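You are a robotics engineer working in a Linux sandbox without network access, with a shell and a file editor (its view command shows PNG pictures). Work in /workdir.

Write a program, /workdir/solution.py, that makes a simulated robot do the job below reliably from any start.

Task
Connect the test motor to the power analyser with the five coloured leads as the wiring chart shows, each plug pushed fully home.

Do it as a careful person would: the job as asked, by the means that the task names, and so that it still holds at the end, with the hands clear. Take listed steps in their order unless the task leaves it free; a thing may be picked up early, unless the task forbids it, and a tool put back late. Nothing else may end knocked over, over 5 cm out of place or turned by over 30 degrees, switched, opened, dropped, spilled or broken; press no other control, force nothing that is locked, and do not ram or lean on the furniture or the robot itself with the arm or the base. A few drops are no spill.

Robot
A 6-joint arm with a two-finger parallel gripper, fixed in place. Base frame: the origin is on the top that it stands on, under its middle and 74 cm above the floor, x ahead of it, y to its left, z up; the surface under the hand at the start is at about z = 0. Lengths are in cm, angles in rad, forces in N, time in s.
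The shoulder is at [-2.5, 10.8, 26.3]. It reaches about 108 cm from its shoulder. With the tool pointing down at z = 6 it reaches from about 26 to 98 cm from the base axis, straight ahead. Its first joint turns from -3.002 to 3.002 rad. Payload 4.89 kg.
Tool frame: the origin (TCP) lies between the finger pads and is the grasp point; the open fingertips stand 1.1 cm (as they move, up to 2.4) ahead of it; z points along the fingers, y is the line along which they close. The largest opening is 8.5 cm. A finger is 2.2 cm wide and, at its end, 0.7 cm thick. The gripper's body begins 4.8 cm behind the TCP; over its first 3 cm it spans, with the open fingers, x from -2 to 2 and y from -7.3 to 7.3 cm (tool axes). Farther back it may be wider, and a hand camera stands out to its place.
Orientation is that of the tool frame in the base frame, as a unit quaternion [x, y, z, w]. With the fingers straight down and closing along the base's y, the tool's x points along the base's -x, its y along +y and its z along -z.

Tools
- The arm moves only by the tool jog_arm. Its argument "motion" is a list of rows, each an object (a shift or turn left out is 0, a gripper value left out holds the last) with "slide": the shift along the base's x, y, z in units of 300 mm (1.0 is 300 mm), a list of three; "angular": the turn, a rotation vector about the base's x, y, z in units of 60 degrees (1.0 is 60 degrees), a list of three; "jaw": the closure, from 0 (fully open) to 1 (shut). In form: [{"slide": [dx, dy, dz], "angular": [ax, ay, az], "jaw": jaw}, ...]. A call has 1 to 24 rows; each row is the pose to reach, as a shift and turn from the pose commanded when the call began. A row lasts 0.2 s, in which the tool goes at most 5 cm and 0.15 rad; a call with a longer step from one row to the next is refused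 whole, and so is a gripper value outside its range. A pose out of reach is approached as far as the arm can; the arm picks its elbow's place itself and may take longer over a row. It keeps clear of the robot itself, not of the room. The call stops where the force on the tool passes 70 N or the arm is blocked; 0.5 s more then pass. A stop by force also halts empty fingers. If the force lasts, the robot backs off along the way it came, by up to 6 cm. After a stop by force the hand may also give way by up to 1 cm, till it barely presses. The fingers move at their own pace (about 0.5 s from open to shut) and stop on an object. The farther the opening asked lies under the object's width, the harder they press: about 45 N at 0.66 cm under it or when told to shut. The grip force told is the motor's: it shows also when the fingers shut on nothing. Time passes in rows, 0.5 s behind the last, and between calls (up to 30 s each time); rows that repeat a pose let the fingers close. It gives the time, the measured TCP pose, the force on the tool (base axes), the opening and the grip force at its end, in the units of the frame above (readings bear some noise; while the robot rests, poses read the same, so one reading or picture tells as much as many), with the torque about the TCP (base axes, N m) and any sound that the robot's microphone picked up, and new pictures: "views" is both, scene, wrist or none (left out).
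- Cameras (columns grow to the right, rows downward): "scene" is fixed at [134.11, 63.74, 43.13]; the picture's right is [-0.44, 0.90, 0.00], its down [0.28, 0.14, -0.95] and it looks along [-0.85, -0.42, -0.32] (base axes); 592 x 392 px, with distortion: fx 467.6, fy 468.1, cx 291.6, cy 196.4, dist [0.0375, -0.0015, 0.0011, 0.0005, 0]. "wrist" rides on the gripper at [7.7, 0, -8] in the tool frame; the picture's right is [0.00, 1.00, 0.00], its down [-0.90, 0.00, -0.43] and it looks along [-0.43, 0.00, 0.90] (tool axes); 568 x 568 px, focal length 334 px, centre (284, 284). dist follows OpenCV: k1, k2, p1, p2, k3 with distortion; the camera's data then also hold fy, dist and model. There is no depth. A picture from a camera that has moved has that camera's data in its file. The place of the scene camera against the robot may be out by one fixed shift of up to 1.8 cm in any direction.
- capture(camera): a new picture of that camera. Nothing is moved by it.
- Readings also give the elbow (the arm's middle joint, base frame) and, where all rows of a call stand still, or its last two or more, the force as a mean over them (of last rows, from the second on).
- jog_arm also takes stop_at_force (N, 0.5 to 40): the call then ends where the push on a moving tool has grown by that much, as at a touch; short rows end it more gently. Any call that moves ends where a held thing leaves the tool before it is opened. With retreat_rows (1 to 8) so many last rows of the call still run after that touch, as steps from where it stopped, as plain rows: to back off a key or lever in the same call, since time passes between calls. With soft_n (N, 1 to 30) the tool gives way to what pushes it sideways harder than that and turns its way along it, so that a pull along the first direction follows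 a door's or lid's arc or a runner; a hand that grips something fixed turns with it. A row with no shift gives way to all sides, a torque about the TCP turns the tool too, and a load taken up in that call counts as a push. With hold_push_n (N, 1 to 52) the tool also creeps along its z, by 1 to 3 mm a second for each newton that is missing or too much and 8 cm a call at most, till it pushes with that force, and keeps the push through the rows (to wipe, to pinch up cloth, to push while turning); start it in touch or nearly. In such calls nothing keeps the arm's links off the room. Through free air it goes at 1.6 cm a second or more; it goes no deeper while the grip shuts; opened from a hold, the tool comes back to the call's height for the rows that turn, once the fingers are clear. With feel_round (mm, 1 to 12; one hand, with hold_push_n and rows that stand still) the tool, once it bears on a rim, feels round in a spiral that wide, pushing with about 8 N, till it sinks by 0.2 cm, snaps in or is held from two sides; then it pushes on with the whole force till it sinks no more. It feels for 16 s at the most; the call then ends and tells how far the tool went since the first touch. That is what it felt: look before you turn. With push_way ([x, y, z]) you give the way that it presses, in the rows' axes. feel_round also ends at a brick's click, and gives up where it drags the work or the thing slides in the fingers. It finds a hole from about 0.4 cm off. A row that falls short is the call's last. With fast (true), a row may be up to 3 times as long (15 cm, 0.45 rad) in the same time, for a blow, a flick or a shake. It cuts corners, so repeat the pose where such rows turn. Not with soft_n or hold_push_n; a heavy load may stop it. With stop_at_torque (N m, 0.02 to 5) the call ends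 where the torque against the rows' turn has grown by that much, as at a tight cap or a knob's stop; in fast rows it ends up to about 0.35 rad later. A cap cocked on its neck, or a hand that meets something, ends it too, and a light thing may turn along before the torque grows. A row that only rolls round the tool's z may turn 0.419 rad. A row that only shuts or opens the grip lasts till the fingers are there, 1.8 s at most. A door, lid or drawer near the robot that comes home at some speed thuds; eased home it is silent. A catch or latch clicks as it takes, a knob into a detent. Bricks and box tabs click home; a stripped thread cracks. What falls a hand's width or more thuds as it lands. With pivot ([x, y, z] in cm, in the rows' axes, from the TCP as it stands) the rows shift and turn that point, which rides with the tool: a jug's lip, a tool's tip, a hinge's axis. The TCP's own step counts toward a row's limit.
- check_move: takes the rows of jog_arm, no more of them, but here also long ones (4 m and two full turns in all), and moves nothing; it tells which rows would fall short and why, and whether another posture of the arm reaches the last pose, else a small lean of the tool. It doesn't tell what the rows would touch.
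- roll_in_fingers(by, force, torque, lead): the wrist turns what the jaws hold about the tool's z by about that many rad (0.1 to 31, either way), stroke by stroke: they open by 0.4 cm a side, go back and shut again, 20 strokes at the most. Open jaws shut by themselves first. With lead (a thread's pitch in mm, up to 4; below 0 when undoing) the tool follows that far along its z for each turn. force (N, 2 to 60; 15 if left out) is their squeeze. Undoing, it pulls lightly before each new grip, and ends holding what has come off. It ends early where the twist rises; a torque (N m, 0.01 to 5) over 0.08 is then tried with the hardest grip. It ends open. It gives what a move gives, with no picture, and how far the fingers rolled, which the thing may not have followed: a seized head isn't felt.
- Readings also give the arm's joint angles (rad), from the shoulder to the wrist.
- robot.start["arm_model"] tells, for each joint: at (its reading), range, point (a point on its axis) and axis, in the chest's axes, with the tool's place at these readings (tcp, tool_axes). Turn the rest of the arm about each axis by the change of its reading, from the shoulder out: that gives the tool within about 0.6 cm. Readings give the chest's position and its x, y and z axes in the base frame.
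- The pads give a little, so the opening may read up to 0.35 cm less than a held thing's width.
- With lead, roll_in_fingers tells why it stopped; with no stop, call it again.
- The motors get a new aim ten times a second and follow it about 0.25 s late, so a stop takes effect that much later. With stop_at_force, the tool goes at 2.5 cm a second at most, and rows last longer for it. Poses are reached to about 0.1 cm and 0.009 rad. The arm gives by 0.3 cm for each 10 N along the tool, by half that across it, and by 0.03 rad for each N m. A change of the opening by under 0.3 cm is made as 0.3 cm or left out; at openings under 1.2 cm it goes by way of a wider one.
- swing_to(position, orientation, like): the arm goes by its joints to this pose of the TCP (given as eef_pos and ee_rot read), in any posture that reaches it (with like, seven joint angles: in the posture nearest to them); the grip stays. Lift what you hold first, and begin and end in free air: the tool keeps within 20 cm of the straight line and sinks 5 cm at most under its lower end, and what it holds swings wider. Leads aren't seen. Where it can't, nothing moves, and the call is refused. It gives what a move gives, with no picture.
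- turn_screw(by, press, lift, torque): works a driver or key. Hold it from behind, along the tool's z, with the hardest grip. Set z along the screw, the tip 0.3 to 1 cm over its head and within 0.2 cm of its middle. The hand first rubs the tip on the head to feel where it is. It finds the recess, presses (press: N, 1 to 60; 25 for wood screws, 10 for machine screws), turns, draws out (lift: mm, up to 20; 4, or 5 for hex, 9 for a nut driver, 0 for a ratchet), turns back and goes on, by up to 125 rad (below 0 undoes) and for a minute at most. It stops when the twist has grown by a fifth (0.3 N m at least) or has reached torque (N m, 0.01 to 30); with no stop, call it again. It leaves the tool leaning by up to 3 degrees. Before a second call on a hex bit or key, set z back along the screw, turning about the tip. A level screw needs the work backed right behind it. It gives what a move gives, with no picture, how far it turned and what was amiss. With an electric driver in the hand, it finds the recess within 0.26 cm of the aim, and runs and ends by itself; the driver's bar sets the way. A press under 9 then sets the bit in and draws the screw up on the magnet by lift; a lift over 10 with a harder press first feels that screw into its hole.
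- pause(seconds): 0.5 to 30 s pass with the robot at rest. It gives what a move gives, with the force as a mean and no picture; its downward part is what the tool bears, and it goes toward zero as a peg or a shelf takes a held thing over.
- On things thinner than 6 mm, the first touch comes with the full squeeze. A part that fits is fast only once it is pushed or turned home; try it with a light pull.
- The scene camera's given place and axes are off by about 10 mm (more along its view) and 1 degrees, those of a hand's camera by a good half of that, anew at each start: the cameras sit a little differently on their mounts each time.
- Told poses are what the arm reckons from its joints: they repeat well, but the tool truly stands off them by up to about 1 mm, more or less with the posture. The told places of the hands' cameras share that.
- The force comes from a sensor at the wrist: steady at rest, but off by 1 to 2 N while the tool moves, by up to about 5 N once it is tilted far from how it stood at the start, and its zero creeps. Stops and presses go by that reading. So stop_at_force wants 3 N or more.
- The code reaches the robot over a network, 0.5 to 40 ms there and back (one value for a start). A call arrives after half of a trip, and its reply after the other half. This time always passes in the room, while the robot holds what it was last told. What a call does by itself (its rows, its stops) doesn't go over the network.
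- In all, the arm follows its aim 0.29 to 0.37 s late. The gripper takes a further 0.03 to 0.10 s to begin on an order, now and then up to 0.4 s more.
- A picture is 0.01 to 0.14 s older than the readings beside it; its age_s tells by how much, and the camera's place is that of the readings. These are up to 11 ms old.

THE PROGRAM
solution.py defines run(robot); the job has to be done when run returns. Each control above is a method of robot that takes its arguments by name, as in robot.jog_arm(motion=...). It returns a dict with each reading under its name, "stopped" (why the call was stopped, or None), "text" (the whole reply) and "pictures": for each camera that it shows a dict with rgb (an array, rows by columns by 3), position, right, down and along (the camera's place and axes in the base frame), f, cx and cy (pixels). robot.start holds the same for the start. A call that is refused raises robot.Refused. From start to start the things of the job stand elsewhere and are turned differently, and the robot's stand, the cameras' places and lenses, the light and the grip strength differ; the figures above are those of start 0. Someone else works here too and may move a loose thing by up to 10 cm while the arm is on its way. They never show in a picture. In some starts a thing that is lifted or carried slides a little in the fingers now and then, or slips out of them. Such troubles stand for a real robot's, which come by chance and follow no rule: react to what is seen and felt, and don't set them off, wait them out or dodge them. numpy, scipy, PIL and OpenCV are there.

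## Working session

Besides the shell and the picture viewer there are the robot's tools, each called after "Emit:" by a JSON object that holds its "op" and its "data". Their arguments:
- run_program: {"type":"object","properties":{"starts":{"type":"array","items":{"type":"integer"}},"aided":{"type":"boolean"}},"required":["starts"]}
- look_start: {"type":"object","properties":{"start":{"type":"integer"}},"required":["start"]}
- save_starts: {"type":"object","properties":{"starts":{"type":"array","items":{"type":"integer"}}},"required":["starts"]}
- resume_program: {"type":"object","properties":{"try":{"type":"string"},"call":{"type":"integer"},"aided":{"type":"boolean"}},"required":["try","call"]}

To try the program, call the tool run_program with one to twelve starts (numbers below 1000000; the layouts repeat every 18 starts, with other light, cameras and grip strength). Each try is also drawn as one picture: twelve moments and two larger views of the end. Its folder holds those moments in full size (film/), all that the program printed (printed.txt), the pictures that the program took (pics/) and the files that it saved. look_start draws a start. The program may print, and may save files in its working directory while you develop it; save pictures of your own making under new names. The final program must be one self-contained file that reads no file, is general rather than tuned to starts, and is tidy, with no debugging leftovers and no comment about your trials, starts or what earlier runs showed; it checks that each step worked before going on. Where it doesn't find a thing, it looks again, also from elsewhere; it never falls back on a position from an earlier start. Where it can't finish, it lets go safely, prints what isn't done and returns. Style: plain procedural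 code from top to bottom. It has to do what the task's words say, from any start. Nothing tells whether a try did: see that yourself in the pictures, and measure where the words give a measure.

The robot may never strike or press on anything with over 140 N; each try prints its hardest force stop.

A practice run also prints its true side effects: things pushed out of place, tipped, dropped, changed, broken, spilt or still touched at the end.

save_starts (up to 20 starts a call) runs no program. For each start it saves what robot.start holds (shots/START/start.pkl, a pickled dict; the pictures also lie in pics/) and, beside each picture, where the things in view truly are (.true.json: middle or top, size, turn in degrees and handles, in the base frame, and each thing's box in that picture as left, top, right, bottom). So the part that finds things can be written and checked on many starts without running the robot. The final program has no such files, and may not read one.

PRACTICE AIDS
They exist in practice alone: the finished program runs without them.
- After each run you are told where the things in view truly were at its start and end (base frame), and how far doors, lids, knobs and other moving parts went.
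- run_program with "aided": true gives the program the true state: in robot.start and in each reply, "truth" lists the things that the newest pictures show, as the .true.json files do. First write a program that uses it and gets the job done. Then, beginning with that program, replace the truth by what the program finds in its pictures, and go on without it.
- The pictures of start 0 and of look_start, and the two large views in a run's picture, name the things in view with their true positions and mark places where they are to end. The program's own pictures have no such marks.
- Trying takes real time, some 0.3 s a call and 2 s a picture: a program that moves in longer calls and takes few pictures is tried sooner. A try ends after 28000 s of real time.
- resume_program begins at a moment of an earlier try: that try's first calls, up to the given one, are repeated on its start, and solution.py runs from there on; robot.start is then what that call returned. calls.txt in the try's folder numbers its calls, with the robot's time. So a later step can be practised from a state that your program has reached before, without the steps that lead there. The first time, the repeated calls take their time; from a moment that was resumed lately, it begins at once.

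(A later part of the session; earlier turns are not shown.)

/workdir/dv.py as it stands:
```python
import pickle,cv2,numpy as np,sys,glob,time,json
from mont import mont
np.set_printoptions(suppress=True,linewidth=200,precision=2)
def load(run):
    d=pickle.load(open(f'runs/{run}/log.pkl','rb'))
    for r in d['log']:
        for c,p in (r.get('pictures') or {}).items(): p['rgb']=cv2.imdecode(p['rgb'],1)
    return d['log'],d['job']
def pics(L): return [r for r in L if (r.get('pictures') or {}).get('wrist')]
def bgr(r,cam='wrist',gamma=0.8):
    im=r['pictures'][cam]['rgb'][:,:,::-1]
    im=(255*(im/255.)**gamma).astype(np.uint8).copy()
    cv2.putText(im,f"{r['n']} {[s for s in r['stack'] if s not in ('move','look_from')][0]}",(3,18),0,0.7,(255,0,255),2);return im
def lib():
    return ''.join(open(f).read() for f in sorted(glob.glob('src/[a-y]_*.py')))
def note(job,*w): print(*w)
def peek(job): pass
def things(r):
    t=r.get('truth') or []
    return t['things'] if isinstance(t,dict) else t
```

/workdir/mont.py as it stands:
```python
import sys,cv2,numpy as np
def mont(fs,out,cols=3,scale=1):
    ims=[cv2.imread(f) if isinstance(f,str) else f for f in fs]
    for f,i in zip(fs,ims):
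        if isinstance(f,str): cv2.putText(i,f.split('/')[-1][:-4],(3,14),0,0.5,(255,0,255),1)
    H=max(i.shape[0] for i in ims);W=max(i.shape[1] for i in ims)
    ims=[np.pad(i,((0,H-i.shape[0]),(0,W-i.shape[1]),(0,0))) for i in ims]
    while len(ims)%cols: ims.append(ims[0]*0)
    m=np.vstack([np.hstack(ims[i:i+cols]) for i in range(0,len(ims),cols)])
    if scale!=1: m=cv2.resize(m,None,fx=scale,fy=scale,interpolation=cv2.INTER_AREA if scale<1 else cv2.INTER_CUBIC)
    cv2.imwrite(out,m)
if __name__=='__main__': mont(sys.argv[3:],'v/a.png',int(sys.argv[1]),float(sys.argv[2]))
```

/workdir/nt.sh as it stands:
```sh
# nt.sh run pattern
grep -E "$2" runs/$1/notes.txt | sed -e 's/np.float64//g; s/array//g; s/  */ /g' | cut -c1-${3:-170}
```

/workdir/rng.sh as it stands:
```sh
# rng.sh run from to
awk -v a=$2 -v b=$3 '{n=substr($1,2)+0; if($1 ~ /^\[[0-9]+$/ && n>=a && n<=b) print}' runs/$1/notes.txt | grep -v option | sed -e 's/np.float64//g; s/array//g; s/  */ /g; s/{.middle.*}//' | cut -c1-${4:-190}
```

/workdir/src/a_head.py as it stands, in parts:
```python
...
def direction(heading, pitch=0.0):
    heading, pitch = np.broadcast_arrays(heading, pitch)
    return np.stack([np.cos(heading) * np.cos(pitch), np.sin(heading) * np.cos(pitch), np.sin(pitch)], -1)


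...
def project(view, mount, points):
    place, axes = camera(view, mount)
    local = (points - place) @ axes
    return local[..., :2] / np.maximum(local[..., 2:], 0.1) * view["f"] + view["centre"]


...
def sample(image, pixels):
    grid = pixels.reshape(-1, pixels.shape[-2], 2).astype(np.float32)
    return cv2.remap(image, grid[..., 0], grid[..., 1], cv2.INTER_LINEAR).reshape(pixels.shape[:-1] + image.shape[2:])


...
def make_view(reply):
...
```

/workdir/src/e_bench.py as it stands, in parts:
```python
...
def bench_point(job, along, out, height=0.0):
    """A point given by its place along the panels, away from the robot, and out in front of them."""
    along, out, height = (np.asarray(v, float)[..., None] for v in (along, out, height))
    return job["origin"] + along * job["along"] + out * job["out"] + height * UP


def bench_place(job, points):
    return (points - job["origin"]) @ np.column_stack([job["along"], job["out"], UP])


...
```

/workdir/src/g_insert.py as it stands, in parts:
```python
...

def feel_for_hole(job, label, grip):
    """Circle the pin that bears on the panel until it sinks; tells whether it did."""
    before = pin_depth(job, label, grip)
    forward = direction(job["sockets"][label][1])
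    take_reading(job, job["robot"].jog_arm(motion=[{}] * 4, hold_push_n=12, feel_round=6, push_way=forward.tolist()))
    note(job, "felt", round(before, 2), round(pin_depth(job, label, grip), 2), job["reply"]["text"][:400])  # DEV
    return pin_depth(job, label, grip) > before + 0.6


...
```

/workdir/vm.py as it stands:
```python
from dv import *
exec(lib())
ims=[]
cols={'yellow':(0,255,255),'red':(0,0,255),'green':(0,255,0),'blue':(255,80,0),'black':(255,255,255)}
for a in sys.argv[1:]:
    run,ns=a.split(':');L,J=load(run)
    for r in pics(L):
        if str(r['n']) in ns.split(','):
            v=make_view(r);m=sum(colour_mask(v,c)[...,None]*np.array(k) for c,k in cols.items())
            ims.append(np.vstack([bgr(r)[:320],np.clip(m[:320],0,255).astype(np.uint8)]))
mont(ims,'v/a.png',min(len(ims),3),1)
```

```bash
cd /workdir && sh nt.sh 009_start12 'ROUND|arrived|laid|drag|pinch|\] close|\] shut|\] down' 175 | awk '/ROUND/{p=($0 ~ /green/)} p' | head -80
```

```text
[37 t100] ROUND green None 0 | [81.5 23.4 39.9] [ 0. -0. -0.] 2.39 
[37 t100] pinch green 13 [91. 29.36 0.25 1.75] | [81.5 23.4 39.9] [ 0. -0. -0.] 2.39 
[41 t110] down [ 0.04 0.07 0.03 -6.28 0. ] | [90.7 29.7 2.4] [-1. 0. 0.] 2.39 
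[42 t112] shut True | [90.7 29.7 2.4] [-1. -0. 1.] 0.28 
[42 t112] drag to [74.5 30. 0. ] [73.6 34.1 2.4 -1.4 0. ] | [90.7 29.7 2.4] [-1. -0. 1.] 0.28 
[43 t122] laid [73.6 34.1 3. -1.4 0. ] | [73.6 34.1 3. ] [-0. 0. 1.] 0.28 
[139 t368] ROUND green None 2 | [81.4 23.4 40. ] [-0. -0. 0.] 2.37 
[139 t368] pinch green 5 [81.75 33.34 0.25 1.92] | [81.4 23.4 40. ] [-0. -0. 0.] 2.37 
[143 t378] down [ 0.01 -0. 0.05 -6.28 -0.01] | [81.7 33.3 2.4] [-0. 0. 1.] 2.39 stopped in row 5: the force on the tool changed by
[144 t379] shut True | [81.7 33.3 2.4] [-0. 0. 1.] 0.36 
[144 t379] drag to [68.5 27. 0. ] [66.7 30.2 2.4 -1.2 -0. ] | [81.7 33.3 2.4] [-0. 0. 1.] 0.36 
[145 t389] laid [66.7 30.2 3.1 -1.2 -0. ] | [66.7 30.2 3.1] [-0. 0. -0.] 0.32 
[228 t610] ROUND green None 4 | [75.5 19.4 40. ] [-0. -0. 0.] 2.37 
[228 t610] pinch green 8 [60.39 36.36 0.25 2.44] | [75.5 19.4 40. ] [-0. -0. 0.] 2.37 
[232 t619] down [-0.01 -0.01 0.04 -6.28 0. ] | [60.4 36.3 2.4] [ 0. -1. 2.] 2.37 
[233 t621] shut True | [60.4 36.3 2.4] [-0. -1. 4.] 0.36 
[233 t621] drag to [78.5 27. 0. ] [71.6 36.7 2.4 -0.7 -0. ] | [60.4 36.3 2.4] [-0. -1. 4.] 0.36 
[234 t630] laid [71.6 36.7 3. -0.7 -0. ] | [71.7 36.7 2.9] [-1. -0. -0.] 0.36 
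[304 t816] ROUND green None 6 | [35.4 23.4 40. ] [0. 0. 0.] 2.39 
[304 t816] pinch green 11 [71.91 34.57 0.25 2.09] | [35.4 23.4 40. ] [0. 0. 0.] 2.39 
[308 t826] down [-0. -0.08 0.04 -6.28 0. ] | [71.4 35. 2.4] [-0. -0. 1.] 2.39 stopped in row 4: the force on the tool changed by
[309 t828] shut True | [71.4 35. 2.4] [-1. -0. 0.] 0.32 
[309 t828] drag to [83.5 26. 0. ] [82.6 34.6 2.4 -1. 0. ] | [71.4 35. 2.4] [-1. -0. 0.] 0.32 
[310 t836] laid [82.6 34.6 3. -1. 0. ] | [82.6 34.7 3. ] [-0. -0. 0.] 0.32 
[387 t1036] ROUND green None 8 | [31.8 17.6 40. ] [1. 0. 0.] 2.39 
[387 t1036] pinch green 0 None | [31.8 17.6 40. ] [1. 0. 0.] 2.39 
[390 t1043] ROUND green [74.86 36.5 0.65 4.15 0. ] 8 | [81.4 23.4 40. ] [ 0. -0. -0.] 2.39 
[391 t1045] close green [74.86 36.5 0.65 4.15 0. ] [[74.88 36.47 0.65 4.16 0. ]] (np.float32(2.0), ([75.42, 37.36, 3.04, 4.16, 0.3 ])) | [71.4 30.9 19. ] [ 1. -1. 0.] 2.39 
[394 t1051] down [ 0.02 0.02 0.85 -6.28 -0. ] | [75.4 37.4 3.9] [-0. -0. 0.] 2.39 stopped in row 3: the force on the tool changed by
[398 t1059] ROUND green [76.61 35.46 0.65 4.63 0. ] 8 | [41.5 19.4 40. ] [0. 0. 0.] 2.39 
[399 t1063] close green [76.61 35.46 0.65 4.63 0. ] [[76.67 35.47 0.65 4.57 0. ]] (np.float32(2.0), ([76.81, 36.5 , 3.04, 4.57, 0.3 ])) | [76.1 28.9 19. ] [ 0. -0. 0.] 2.39 
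[402 t1068] down [ 0.02 -0.01 0.91 -6.29 0. ] | [76.8 36.5 4. ] [-1. -0. 0.] 2.39 stopped in row 3: the force on the tool changed by
[407 t1079] ROUND green None 8 | [31.8 17.6 40. ] [ 1. -1. 0.] 2.39 
[407 t1079] pinch green 0 None | [31.8 17.6 40. ] [ 1. -1. 0.] 2.39 
[412 t1093] ROUND green None 8 | [81.4 23.4 39.9] [ 0. -1. -0.] 2.39 
[412 t1093] pinch green 0 None | [81.4 23.4 39.9] [ 0. -1. -0.] 2.39 
[414 t1098] ROUND green None 8 | [41.4 19.4 40. ] [ 1. -0. 0.] 2.39 
[414 t1098] pinch green 0 None | [41.4 19.4 40. ] [ 1. -0. 0.] 2.39 
[417 t1106] ROUND green None 8 | [83.5 17.5 40. ] [ 0. -0. -0.] 2.39 
[417 t1106] pinch green 0 None | [83.5 17.5 40. ] [ 0. -0. -0.] 2.39 
[420 t1113] ROUND green None 8 | [35.5 23.4 40. ] [1. 0. 0.] 2.39 
[420 t1113] pinch green 0 None | [35.5 23.4 40. ] [1. 0. 0.] 2.39 
[424 t1124] ROUND green None 8 | [75.4 19.5 39.9] [-0. 0. 0.] 2.39 
[424 t1124] pinch green 0 None | [75.4 19.5 39.9] [-0. 0. 0.] 2.39 
[427 t1132] ROUND green None 8 | [31.7 17.6 40. ] [ 1. -1. 0.] 2.39 
[427 t1132] pinch green 0 None | [31.7 17.6 40. ] [ 1. -1. 0.] 2.39 
[430 t1138] ROUND green None 8 | [81.5 23.5 40. ] [-0. 0. -0.] 2.39 
[430 t1138] pinch green 0 None | [81.5 23.5 40. ] [-0. 0. -0.] 2.39 
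[432 t1143] ROUND green None 8 | [41.4 19.5 40. ] [ 1. 0. -0.] 2.39 
[432 t1143] pinch green 0 None | [41.4 19.5 40. ] [ 1. 0. -0.] 2.39 
[437 t1157] ROUND green None 8 | [83.4 17.4 40.1] [ 0. -0. 0.] 2.39 
[437 t1157] pinch green 0 None | [83.4 17.4 40.1] [ 0. -0. 0.] 2.39 
[440 t1164] ROUND green None 8 | [35.5 23.4 40. ] [ 1. -0. 0.] 2.39 
[440 t1164] pinch green 0 None | [35.5 23.4 40. ] [ 1. -0. 0.] 2.39 
[442 t1169] ROUND green None 8 | [75.4 19.4 40. ] [-0. -0. -0.] 2.39 
[442 t1169] pinch green 0 None | [75.4 19.4 40. ] [-0. -0. -0.] 2.39 
[445 t1176] ROUND green None 8 | [31.8 17.6 40. ] [ 1. -0. 0.] 2.39 
[445 t1176] pinch green 0 None | [31.8 17.6 40. ] [ 1. -0. 0.] 2.39 
[450 t1190] ROUND green None 8 | [81.5 23.4 40. ] [ 1. -0. -0.] 2.39 
[450 t1190] pinch green 0 None | [81.5 23.4 40. ] [ 1. -0. -0.] 2.39 
[452 t1195] ROUND green None 8 | [41.5 19.4 40. ] [ 1. -0. 0.] 2.39 
[452 t1195] pinch green 0 None | [41.5 19.4 40. ] [ 1. -0. 0.] 2.39 
[455 t1202] ROUND green None 8 | [83.4 17.4 40. ] [-0. 0. 0.] 2.39 
[455 t1202] pinch green 0 None | [83.4 17.4 40. ] [-0. 0. 0.] 2.39 
[458 t1209] ROUND green None 8 | [35.5 23.4 40. ] [0. 0. 0.] 2.39 
[458 t1209] pinch green 0 None | [35.5 23.4 40. ] [0. 0. 0.] 2.39 
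```

```bash
cd /workdir && python3 vm.py 009_start12:391,399,412
```

```text
(no output)
```

View /workdir/v/a.png

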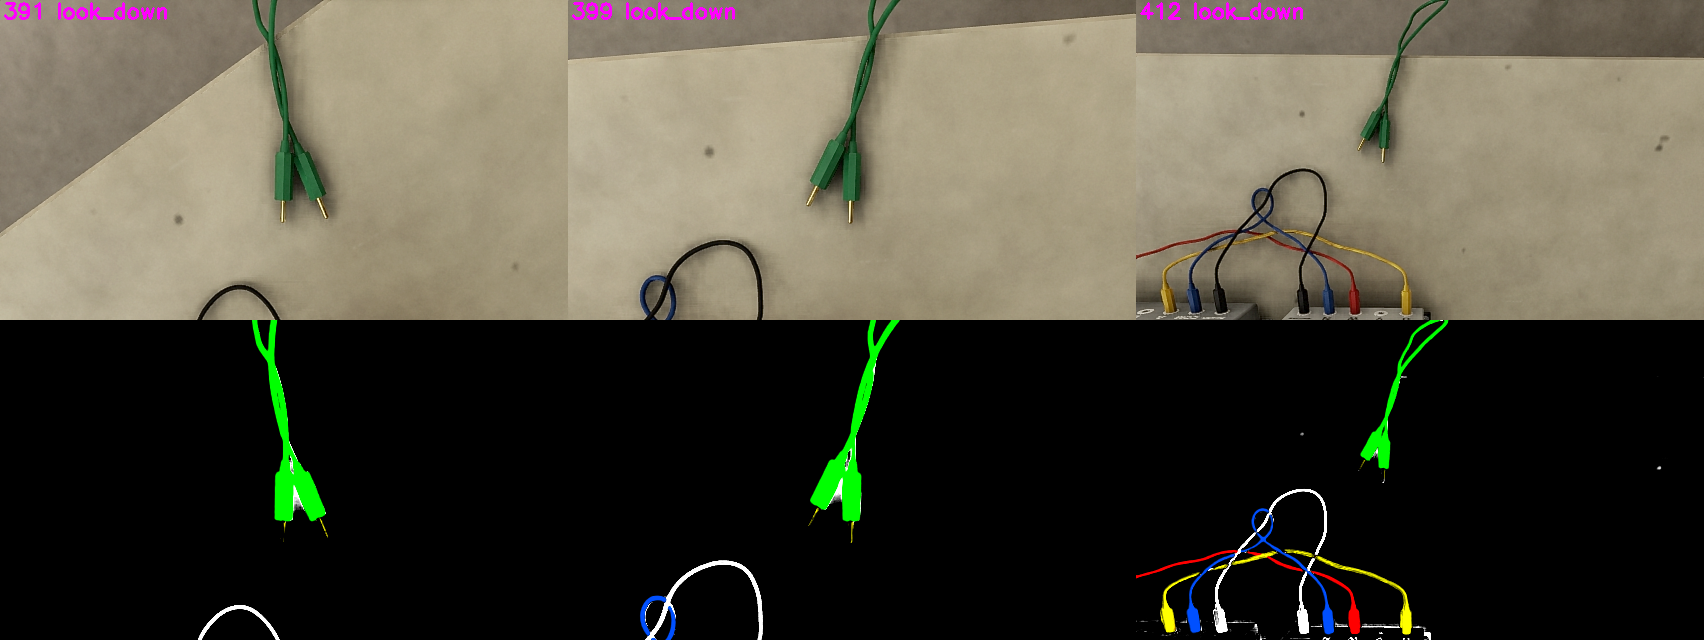

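```bash
cd /workdir && sh nt.sh 009_start7 'ROUND|arrived|\] (in|push|ease|felt|aim|pin|laid) ' 150 | sed -e 's/{.middle.*//; s/time_s.*//' | awk '/ROUND/{buf="";n=0} {buf=buf"\n"$0} /\] in (C|W|GUARD)/{want=1} /laid|ease.*/{ } {all[NR]=$0} END{}' ; sh rng.sh 009_start7 58 122 130 | grep -E '\] (in|push|ease|felt|aim|pin|ROUND|arrived)' | sed -e 's/time_s.*//'; n=$(grep -m1 'in GUARD' runs/009_start7/notes.txt | cut -d' ' -f1 | tr -d '['); sh rng.sh 009_start7 $((n-3)) $((n+14)) 130 | grep -E '\] (in|push|ease|felt|aim|pin|ROUND|arrived|laid)'
```

```text
[58 t148] ROUND red [46.25 28.48 0.65 4.74 0. ] 0 | [24.5 26.7 40. ] [ 0. 0. -0.] 2.41 
[68 t190] arrived True | [29.4 24.6 10.5] [1. 1. 0.] 1.33 
[70 t191] pin red ((374.36663713671993), (383.36663713671993), (305.6008035216153)) [[304.0, 375.2], [302.1, 385.1]]  | [29.4 22.5
[70 t191] aim [0.03 0.16 0.01] 0.018 | [29.4 22.5 7.1] [1. 0. 0.] 1.33 
[72 t195] in C 0 0.64 | [29.3 20. 6.9] [1. 1. 1.] 1.33 stopped in row 7: the force on the tool changed by
[73 t197] pin red ((375.36663713671993), (385.36663713671993), (302.60080352161543)) [[304.0, 375.2], [302.1, 385.1]]  | [29.2 22.
[73 t197] aim [ 0.82 -0.05 -0.94] 0.011 | [29.2 22.1 6.8] [1. 0. 0.] 1.33 
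[75 t199] in C 1 -1.07 | [29.4 21. 6.7] [ 1. 2. -1.] 1.33 stopped in row 3: the force on the tool changed by
[76 t210] felt -1.07 0.38 
[77 t212] push 1.14 True | [29.4 18.6 7.2] [-1. 30. -4.] 1.3 : snap
[78 t213] ease 1.14 | [29.4 18.7 7.2] [ 1. 14. -2.] 1.3 
[82 t222] ROUND red None 1 | [65.6 24.5 40. ] [ 0. -0. -1.] 2.41 
[82 t222] pinch red 20 [49.18 37.57 0.25 2.97] | [65.6 24.5 40. ] [ 0. -0. -1.] 2.41 
[93 t250] ROUND red [51.51 30.93 0.65 6.08 0. ] 1 | [73.5 22.4 39.9] [-1. -0. -0.] 2.41 
[99 t272] arrived True | [62.6 24.8 10.4] [ 1. 1. -0.] 1.3 
[101 t274] pin red ((389.8822652737858), (400.8822652737858), (302.37760555929765)) [[304.3, 390.0], [302.4, 398.6]]  | [62.6 22.9
[101 t274] aim [ 0.02 -0.01 0. ] -0.041 | [62.6 22.9 6.7] [1. 1. 0.] 1.3 
[103 t277] in W 0 -0.06 | [62.6 21.3 6.4] [2. 2. 0.] 1.3 stopped in row 6: the force on the tool changed by
[104 t278] pin red ((389.88226527378583), (400.88226527378583), (302.37760555929765)) [[304.3, 390.0], [302.4, 398.6]]  | [62.6 22
[104 t278] aim [-0.01 -0. 0.1 ] -0.057 | [62.6 22.8 6.3] [ 0. 1. -0.] 1.3 
[106 t281] in W 1 -0.01 | [62.6 21.3 6.4] [ 1. 2. -0.] 1.3 stopped in row 7: the force on the tool changed by
[107 t287] felt -0.01 1.8 
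[108 t288] push 1.8 False | [62.6 19.4 6.8] [ 1. 8. -0.] 1.3 
[109 t290] push 1.8 False | [62.6 19.4 6.8] [ 3. 18. -2.] 1.3 
[110 t290] push 1.81 False | [62.6 19.4 6.8] [ 1. 27. -2.] 1.3 
[111 t292] push 1.9 False | [62.5 19.3 6.8] [ 3. 34. -4.] 1.3 
[112 t293] push 2.29 False | [62.6 18.9 6.8] [ 1. 30. -3.] 1.3 
[113 t294] push 2.52 False | [62.6 18.6 6.8] [ 1. 32. -3.] 1.3 
[114 t295] push 2.61 False | [62.5 18.6 6.8] [ 2. 38. -5.] 1.3 
[115 t296] push 2.62 False | [62.5 18.5 6.8] [ 2. 45. -3.] 1.3 
[116 t297] ease 2.62 | [62.5 18.6 6.8] [ 3. 29. -2.] 1.3 
[117 t298] pin red ((377.88226527378583), (392.38226527378583), (302.87760555929765)) [[304.3, 390.0], [302.4, 398.6]]  | [62.6 21
[117 t298] aim [ 0.65 -0. 0.15] -0.111 | [62.6 21.8 6.8] [ 1. -0. -1.] 1.3 : pop
[119 t301] in W 2 0.25 | [62.6 20.2 7. ] [ 0. 1. -1.] 1.3 stopped in row 7: the force on the tool changed by
[120 t305] felt 0.25 1.19 
[121 t306] push 1.22 False | [62.6 19.2 7. ] [ 2. 25. -2.] 1.3 
[122 t307] push 1.87 True | [62.6 18.5 6.9] [ 1. 13. -2.] 1.3 : snap
[351 t898] pin black ((411.90243068684777), (421.90243068684777), (302.92489446527327)) [[303.8, 382.2], [301.9, 391.7]]  | [43.8 
[351 t898] aim [-1.42 0.05 -0.13] -0.094 | [43.8 22.9 7. ] [ 2. 0. -0.] 1.3 
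[353 t901] in GUARD 0 0.65 | [43.6 21.4 6.4] [ 2. 10. 0.] 1.3 
[354 t903] push 1.25 False | [43.7 20.8 6.6] [ 0. 33. 2.] 1.3 
[355 t904] push 1.69 False | [43.7 20.3 6.7] [ 0. 30. 4.] 1.3 
[356 t905] push 1.87 False | [43.7 20.2 6.6] [ 1. 34. 3.] 1.3 
[357 t906] push 2.31 False | [43.8 19.7 6.7] [ 2. 28. 4.] 1.3 
[358 t907] push 2.42 False | [43.7 19.6 6.7] [ 2. 33. 4.] 1.3 
[359 t908] push 2.94 False | [43.8 19.1 6.8] [ 2. 28. 6.] 1.3 
[360 t909] push 3.09 False | [43.8 19. 6.7] [ 1. 33. 3.] 1.3 
[361 t910] push 3.47 False | [43.7 18.6 6.5] [ 3. 30. -1.] 1.22 
[362 t911] ease 3.47 | [43.7 18.6 6.5] [ 2. 17. -0.] 1.22 
[363 t912] pin black ((379.4024306868477), (409.4024306868477), (306.4248944652733)) [[303.8, 382.2], [301.9, 391.7]]  | [43.7 23.
[363 t912] aim [0.55 0.08 0.08] -0.532 | [43.7 23.1 6.4] [ 1. -0. -0.] 1.22 
[364 t923] laid [39.7 34.1 3.1 -1.6 0.3] | [39.7 34.1 3.1] [1. 0. 0.] 1.22 
```

```bash
cd /workdir && cat > t9.py <<'E'
from dv import *
exec(lib())
for run in sorted(d.split('/')[1] for d in glob.glob('runs/00[89]*')):
    L,J=load(run);job=J
    P=[r for r in pics(L) if 'survey' in r['stack'] or '<listcomp>' in r['stack']]
    o=[]
    for r in P[-2:]:
        v=make_view(r);a0=bench_place(job,v['tcp'])[0]
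        out=np.arange(24,42,0.1);al=a0+np.arange(-10,10,0.5)
        pts=bench_point(job,*np.meshgrid(al,out));px=project(v,job['mount'],pts)
        g=np.median(sample(v['rgb'],px),1);ok=px[:,:,1].min(1)>2
        d=np.abs(g[4:]-g[:-4]).sum(1)*ok[4:];o.append((round(out[2+d.argmax()],1),int(d.max()),round(out[ok].max(),1)))
    print(run,job['origin'].round(1),[tuple(map(float,x)) for x in o])
E
python3 t9.py
```

```text
008_start0 [59.6 17.   0. ] [(32.7, 203.0, 34.4), (32.7, 154.0, 33.9)]
008_start15 [49.5 17.   0. ] [(32.8, 217.0, 33.3), (32.9, 199.0, 33.2)]
008_start17 [54.5 12.   0. ] [(32.8, 211.0, 33.5), (32.9, 226.0, 33.4)]
008_start5 [59.5 12.1  0. ] [(32.7, 174.0, 34.7), (32.7, 191.0, 34.5)]
008_start7 [49.6 17.1  0. ] [(32.7, 129.0, 34.0), (32.8, 114.0, 34.0)]
008_start9 [ 60.5 -17.1   0. ] [(32.8, 203.0, 34.4), (32.9, 231.0, 34.2)]
009_start12 [59.5 12.   0. ] [(32.7, 251.0, 34.0), (32.7, 194.0, 34.0)]
009_start3 [54.6 22.   0. ] [(32.7, 213.0, 33.8), (32.8, 201.0, 34.0)]
009_start7 [49.6 17.1  0. ] [(32.7, 143.0, 34.0), (32.6, 107.0, 33.9)]
009_start9 [ 60.5 -17.1   0. ] [(32.7, 215.0, 34.3), (32.8, 210.0, 34.3)]
```

```bash
cd /workdir && cat > t10.py <<'E'
from dv import *
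exec(lib())
import re
runs=[d.split('/')[1] for p in sys.argv[1:] for d in sorted(glob.glob('runs/'+p))]
for run in runs:
    L,J=load(run);o=[];sn=[]
    for i,r in enumerate(L):
        if 'push_home' in r['stack'] and 'snap' in r['text']:
            f=-np.array(L[i-1]['ft_force'])@direction(J['heading']);sn.append(int(f) if 'push_home' in L[i-1]['stack'] else '-')
        if r.get('pictures',{}).get('wrist') and ('line_up' in r['stack'] or 'insert' in r['stack']) and not any(s in L[i-2]['stack'] for s in ('insert','push_home','feel_for_hole')):
            v=make_view(r);pl=[x for x in things(r) if 'plug' in x['name']]
            if not pl: continue
            x=min(pl,key=lambda x:np.linalg.norm(np.array(x['centre'])-v['tcp']+[0,0,2]))
            d=np.array(x['centre'])-v['tcp'];h=direction(J['heading'])
            o.append(f"{r['n']}:({d@h-0.5:.1f},{d[2]:.1f},{x.get('tilt')})")
    print(run,'grip',max(r.get('gripper_force',0) for r in L),'before snap',sn);print('   ',*o)
E
python3 t10.py '009*' '008*'; python3 - <<'E'
from dv import *
L,J=load('009_start7')
for r in L:
    if 'feel_for_hole' in r['stack'] and r['n'] in (76,107,120): print(r['n'],[k for k in r if k not in('text','call','stack')] if r['n']==76 else '', r['text'][r['text'].find('chest axes'):][80:600].replace('\n',' | '))
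    if r.get('stopped') and 'force on the tool changed' not in r['stopped']: print(r['n'],r['stack'],r['stopped'])
E
```

```text
009_start12 grip 31.5 before snap ['-', 16, 19, '-', 27, 28, '-', 19]
    81:(0.9,-2.1,92) 113:(1.0,-2.1,90) 172:(1.0,-2.0,90) 205:(0.9,-2.0,90) 251:(0.9,-2.0,93) 285:(0.9,-2.0,90) 339:(0.4,-1.9,93) 372:(0.9,-2.0,90)
009_start3 grip 40.5 before snap ['-', 15, 32, '-', 37, 35, '-', 33, 31, '-']
    80:(0.9,-2.0,90) 112:(0.7,-2.1,90) 184:(0.9,-2.0,90) 228:(0.8,-2.0,90) 284:(0.9,-2.0,90) 319:(0.8,-2.0,92) 372:(0.8,-2.1,90) 404:(0.7,-2.1,90) 443:(0.9,-2.1,90) 476:(0.6,-2.1,90)
009_start7 grip 25.5 before snap ['-', 25, 23, '-', 26, 30, '-', 28, '-', '-']
    70:(0.5,-2.5,90) 101:(1.0,-2.1,93) 187:(0.9,-2.0,90) 220:(0.9,-2.1,94) 270:(1.0,-2.0,92) 303:(0.9,-2.1,90) 351:(1.2,-2.3,92) 395:(1.0,-2.1,90) 426:(0.9,-2.1,90) 456:(0.6,-1.9,81) 492:(0.9,-2.0,90)
009_start9 grip 44.5 before snap ['-', 15, 43, '-', 44, 38, '-', 41, 43, 47]
    81:(1.3,-2.0,90) 113:(1.0,-2.1,90) 175:(0.8,-2.0,90) 210:(1.0,-2.1,90) 259:(0.9,-2.1,90) 294:(1.0,-2.0,90) 348:(0.8,-2.1,91) 380:(1.0,-2.1,90) 422:(0.9,-2.0,90) 467:(1.0,-1.9,90)
008_start0 grip 45.4 before snap ['-', '-', '-', '-', '-', '-', '-', '-', '-', '-']
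    27:(0.9,-2.0,90) 44:(0.9,-2.0,92) 66:(1.0,-2.1,90) 83:(1.0,-2.0,90) 105:(0.8,-2.1,90) 122:(0.9,-2.2,88) 145:(1.0,-2.0,90) 162:(1.0,-2.0,92) 196:(1.0,-2.0,90) 213:(0.9,-2.1,90)
008_start15 grip 25.5 before snap ['-', '-', '-', 18, '-', '-', '-', '-', '-', '-']
    27:(0.8,-2.1,90) 44:(0.8,-2.0,90) 66:(0.7,-2.0,90) 83:(0.6,-2.3,87) 106:(1.2,-1.9,93) 123:(0.8,-2.0,90) 145:(1.1,-2.3,90) 162:(0.9,-2.0,90) 220:(0.8,-2.1,90) 237:(0.8,-2.1,90)
008_start17 grip 35.6 before snap ['-', '-', '-', '-', '-', '-', 21, 27, '-', '-']
    27:(0.9,-2.0,92) 44:(1.0,-2.4,90) 67:(0.8,-2.1,90) 84:(0.9,-2.1,90) 107:(0.9,-2.0,90) 124:(1.0,-2.4,90) 146:(1.0,-2.4,90) 164:(0.9,-2.0,90) 252:(0.8,-2.1,90) 269:(0.8,-2.2,90)
008_start5 grip 31.3 before snap ['-', '-', '-', '-', '-', '-', '-', '-']
    27:(0.9,-2.1,90) 44:(1.0,-2.0,90) 66:(1.0,-2.0,91) 83:(1.0,-2.0,90) 106:(0.8,-2.0,90) 123:(1.0,-2.0,90) 170:(1.0,-2.1,90) 187:(0.9,-2.1,90)
008_start7 grip 25.4 before snap ['-', '-', '-', '-', 24, '-', '-']
    27:(0.9,-2.1,93) 44:(0.9,-2.1,90) 79:(1.0,-2.0,94) 95:(0.9,-2.0,90) 120:(1.1,-2.1,98) 144:(0.8,-1.9,88) 192:(0.9,-2.1,90) 225:(0.9,-2.0,91) 242:(0.9,-2.1,90) 285:(1.0,-2.1,95)
008_start9 grip 44.7 before snap ['-', '-', '-', '-', '-', '-', '-', 17, '-']
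    27:(0.8,-2.1,90) 57:(0.9,-2.1,90) 74:(1.1,-2.0,90) 96:(0.9,-2.1,90) 113:(0.9,-2.0,90) 135:(1.7,-2.0,91) 172:(0.9,-2.1,90) 189:(1.0,-2.0,90) 211:(1.7,-2.0,90) 232:(0.9,-2.0,82) 265:(0.9,-2.0,90) 282:(1.0,-2.0,90)
76 ['stopped', 'time_s', 'eef_pos', 'ee_rot', 'ft_force', 'mean force', 'ft_torque', 'width', 'gripper_force', 'joint angles', 'elbow', "joints allow a turn about the tool's z of", 'the tool went since the first touch', 'chest position', 'chest axes', 'stopped in row 4', 'truth', 'pictures', 'n'] : it sank and bears again, or is held from two sides; the commanded pose is now the measured one
76 ['feel_for_hole', 'insert', 'connect_end', 'work_on_a_lead'] stopped in row 4: it sank and bears again, or is held from two sides; the commanded pose is now the measured one
107  ap | stopped in row 4: it sank and bears again, or is held from two sides; the commanded pose is now the measured one
107 ['feel_for_hole', 'insert', 'connect_end', 'work_on_a_lead'] stopped in row 4: it sank and bears again, or is held from two sides; the commanded pose is now the measured one
120  n row 4: it sank and bears again, or is held from two sides; the commanded pose is now the measured one
120 ['feel_for_hole', 'insert', 'connect_end', 'work_on_a_lead'] stopped in row 4: it sank and bears again, or is held from two sides; the commanded pose is now the measured one
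193 ['feel_for_hole', 'insert', 'connect_end', 'work_on_a_lead'] stopped in row 4: it sank and bears again, or is held from two sides; the commanded pose is now the measured one
276 ['feel_for_hole', 'insert', 'connect_end', 'work_on_a_lead'] stopped in row 4: it sank and bears again, or is held from two sides; the commanded pose is now the measured one
309 ['feel_for_hole', 'insert', 'connect_end', 'work_on_a_lead'] stopped in row 4: it sank and bears again, or is held from two sides; the commanded pose is now the measured one
432 ['feel_for_hole', 'insert', 'connect_end', 'work_on_a_lead'] stopped in row 4: it sank and bears again, or is held from two sides; the commanded pose is now the measured one
462 ['feel_for_hole', 'insert', 'connect_end', 'work_on_a_lead'] stopped in row 4: it sank and bears again, or is held from two sides; the commanded pose is now the measured one
```

```bash
cd /workdir && python3 ev_pin.py '009_start7' '009_start12' | head -0; python3 - <<'E'
from dv import *
L,J=load('009_start7')
ims=[cv2.resize(bgr(r)[300:470,220:390],None,fx=3,fy=3,interpolation=cv2.INTER_CUBIC) for r in pics(L) if r['n'] in (351,363,456)]
mont(ims,'v/b.png',3,1)
E
sh rng.sh 009_start7 335 351 200 | grep -E 'close|down|shut|arrived'
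```

```text
[340 t858] close black [66.53 31.04 0.65 4.2 0. ] [[66.5 31.06 0.65 4.27 0. ]] (np.float32(0.70627683), ([66.94, 32. , 3.04, 4.27, 0.3 ])) | [63.3 25.3 19.1] [ 1. -1. -1.] 2.41 
[343 t864] down [ 0.03 0.05 0.03 -6.28 -0. ] | [67. 32. 3.1] [ 1. 1. -0.] 2.41 
[344 t865] shut True | [66.9 32. 3.1] [1. 1. 1.] 1.33 
[349 t897] arrived True | [43.8 25. 10.5] [ 2. 1. -0.] 1.3 Exception ignored on flushing sys.stdout:
BrokenPipeError: [Errno 32] Broken pipe
```

View /workdir/v/b.png

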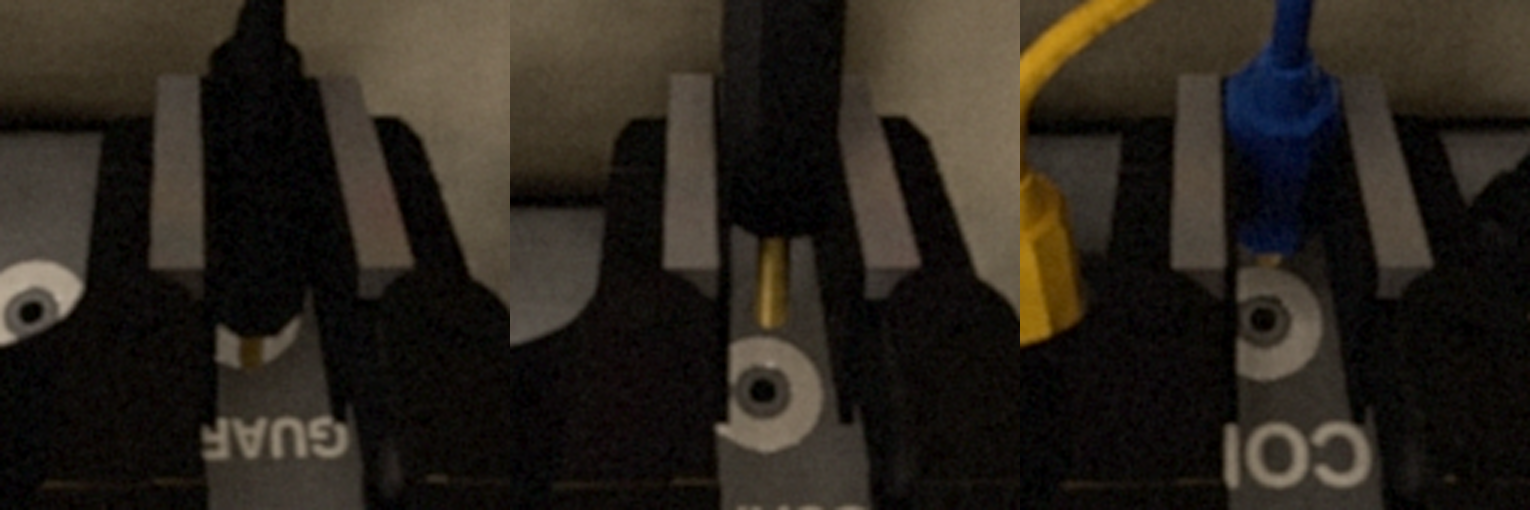

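```bash
cd /workdir && python3 - <<'E'
from dv import *
exec(lib())
L,J=load('009_start7')
for r in L:
    if 339<=r['n']<=364 and (r.get('pictures') or r['n'] in (344,345,346)):
        print(r['n'],r['stack'][:3],r['eef_pos'],r['width'],[(x['centre'],x.get('tilt'),x.get('turn')) for x in things(r) if x['name']=='black plug'])
r=[r for r in pics(L) if r['n']==351][0];v=make_view(r)
for x in things(r):
    if x['name']=='black plug': print(x,project(v,J['mount'],np.array(x['centre'])+np.array([0,1.2,2.8])[:,None]*direction(J['heading'])))
print(J['mount'],r['pictures']['wrist'].get('age_s'))
E
grep -E '^\[351' runs/009_start7/notes.txt | sed 's/np.float64//g' | cut -c1-330
```

```text
339 ['move', 'look_from', 'look_down'] [71.49, 28.4, 39.99] 2.41 [([65.9, 30.6, 0.7], 90, None), ([66.2, 30.7, 2.0], 91, None)]
340 ['move', 'look_from', 'look_down'] [63.33, 25.29, 19.09] 2.41 [([65.9, 30.6, 0.7], 90, None), ([66.2, 30.7, 2.0], 91, None)]
344 ['move', 'grasp', 'take_plug'] [66.92, 32.0, 3.13] 1.33 [([66.2, 30.5, 0.7], 90, None), ([66.2, 30.6, 2.0], 91, None)]
345 ['move', 'lift_and_lay', 'connect_end'] [69.45, 35.04, 52.95] 1.3 [([72.0, 35.0, 51.6], 119, None), ([71.2, 35.0, 52.7], 120, None)]
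[351 t898] pin black ((411.90243068684777), (421.90243068684777), (302.92489446527327)) [[303.8, 382.2], [301.9, 391.7]] {'middle': array([-0.26,  0.  ,  2.67]), 'lean': (0.29667340095161676), 'doubt': np.int64(1)} | [43.8 22.9  7. ] [ 2.  0. -0.] 1.3 
[351 t898] aim [-1.42  0.05 -0.13] -0.094 | [43.8 22.9  7. ] [ 2.  0. -0.] 1.3 Traceback (most recent call last):
  File "<stdin>", line 6, in <module>
KeyError: 'eef_pos'
```

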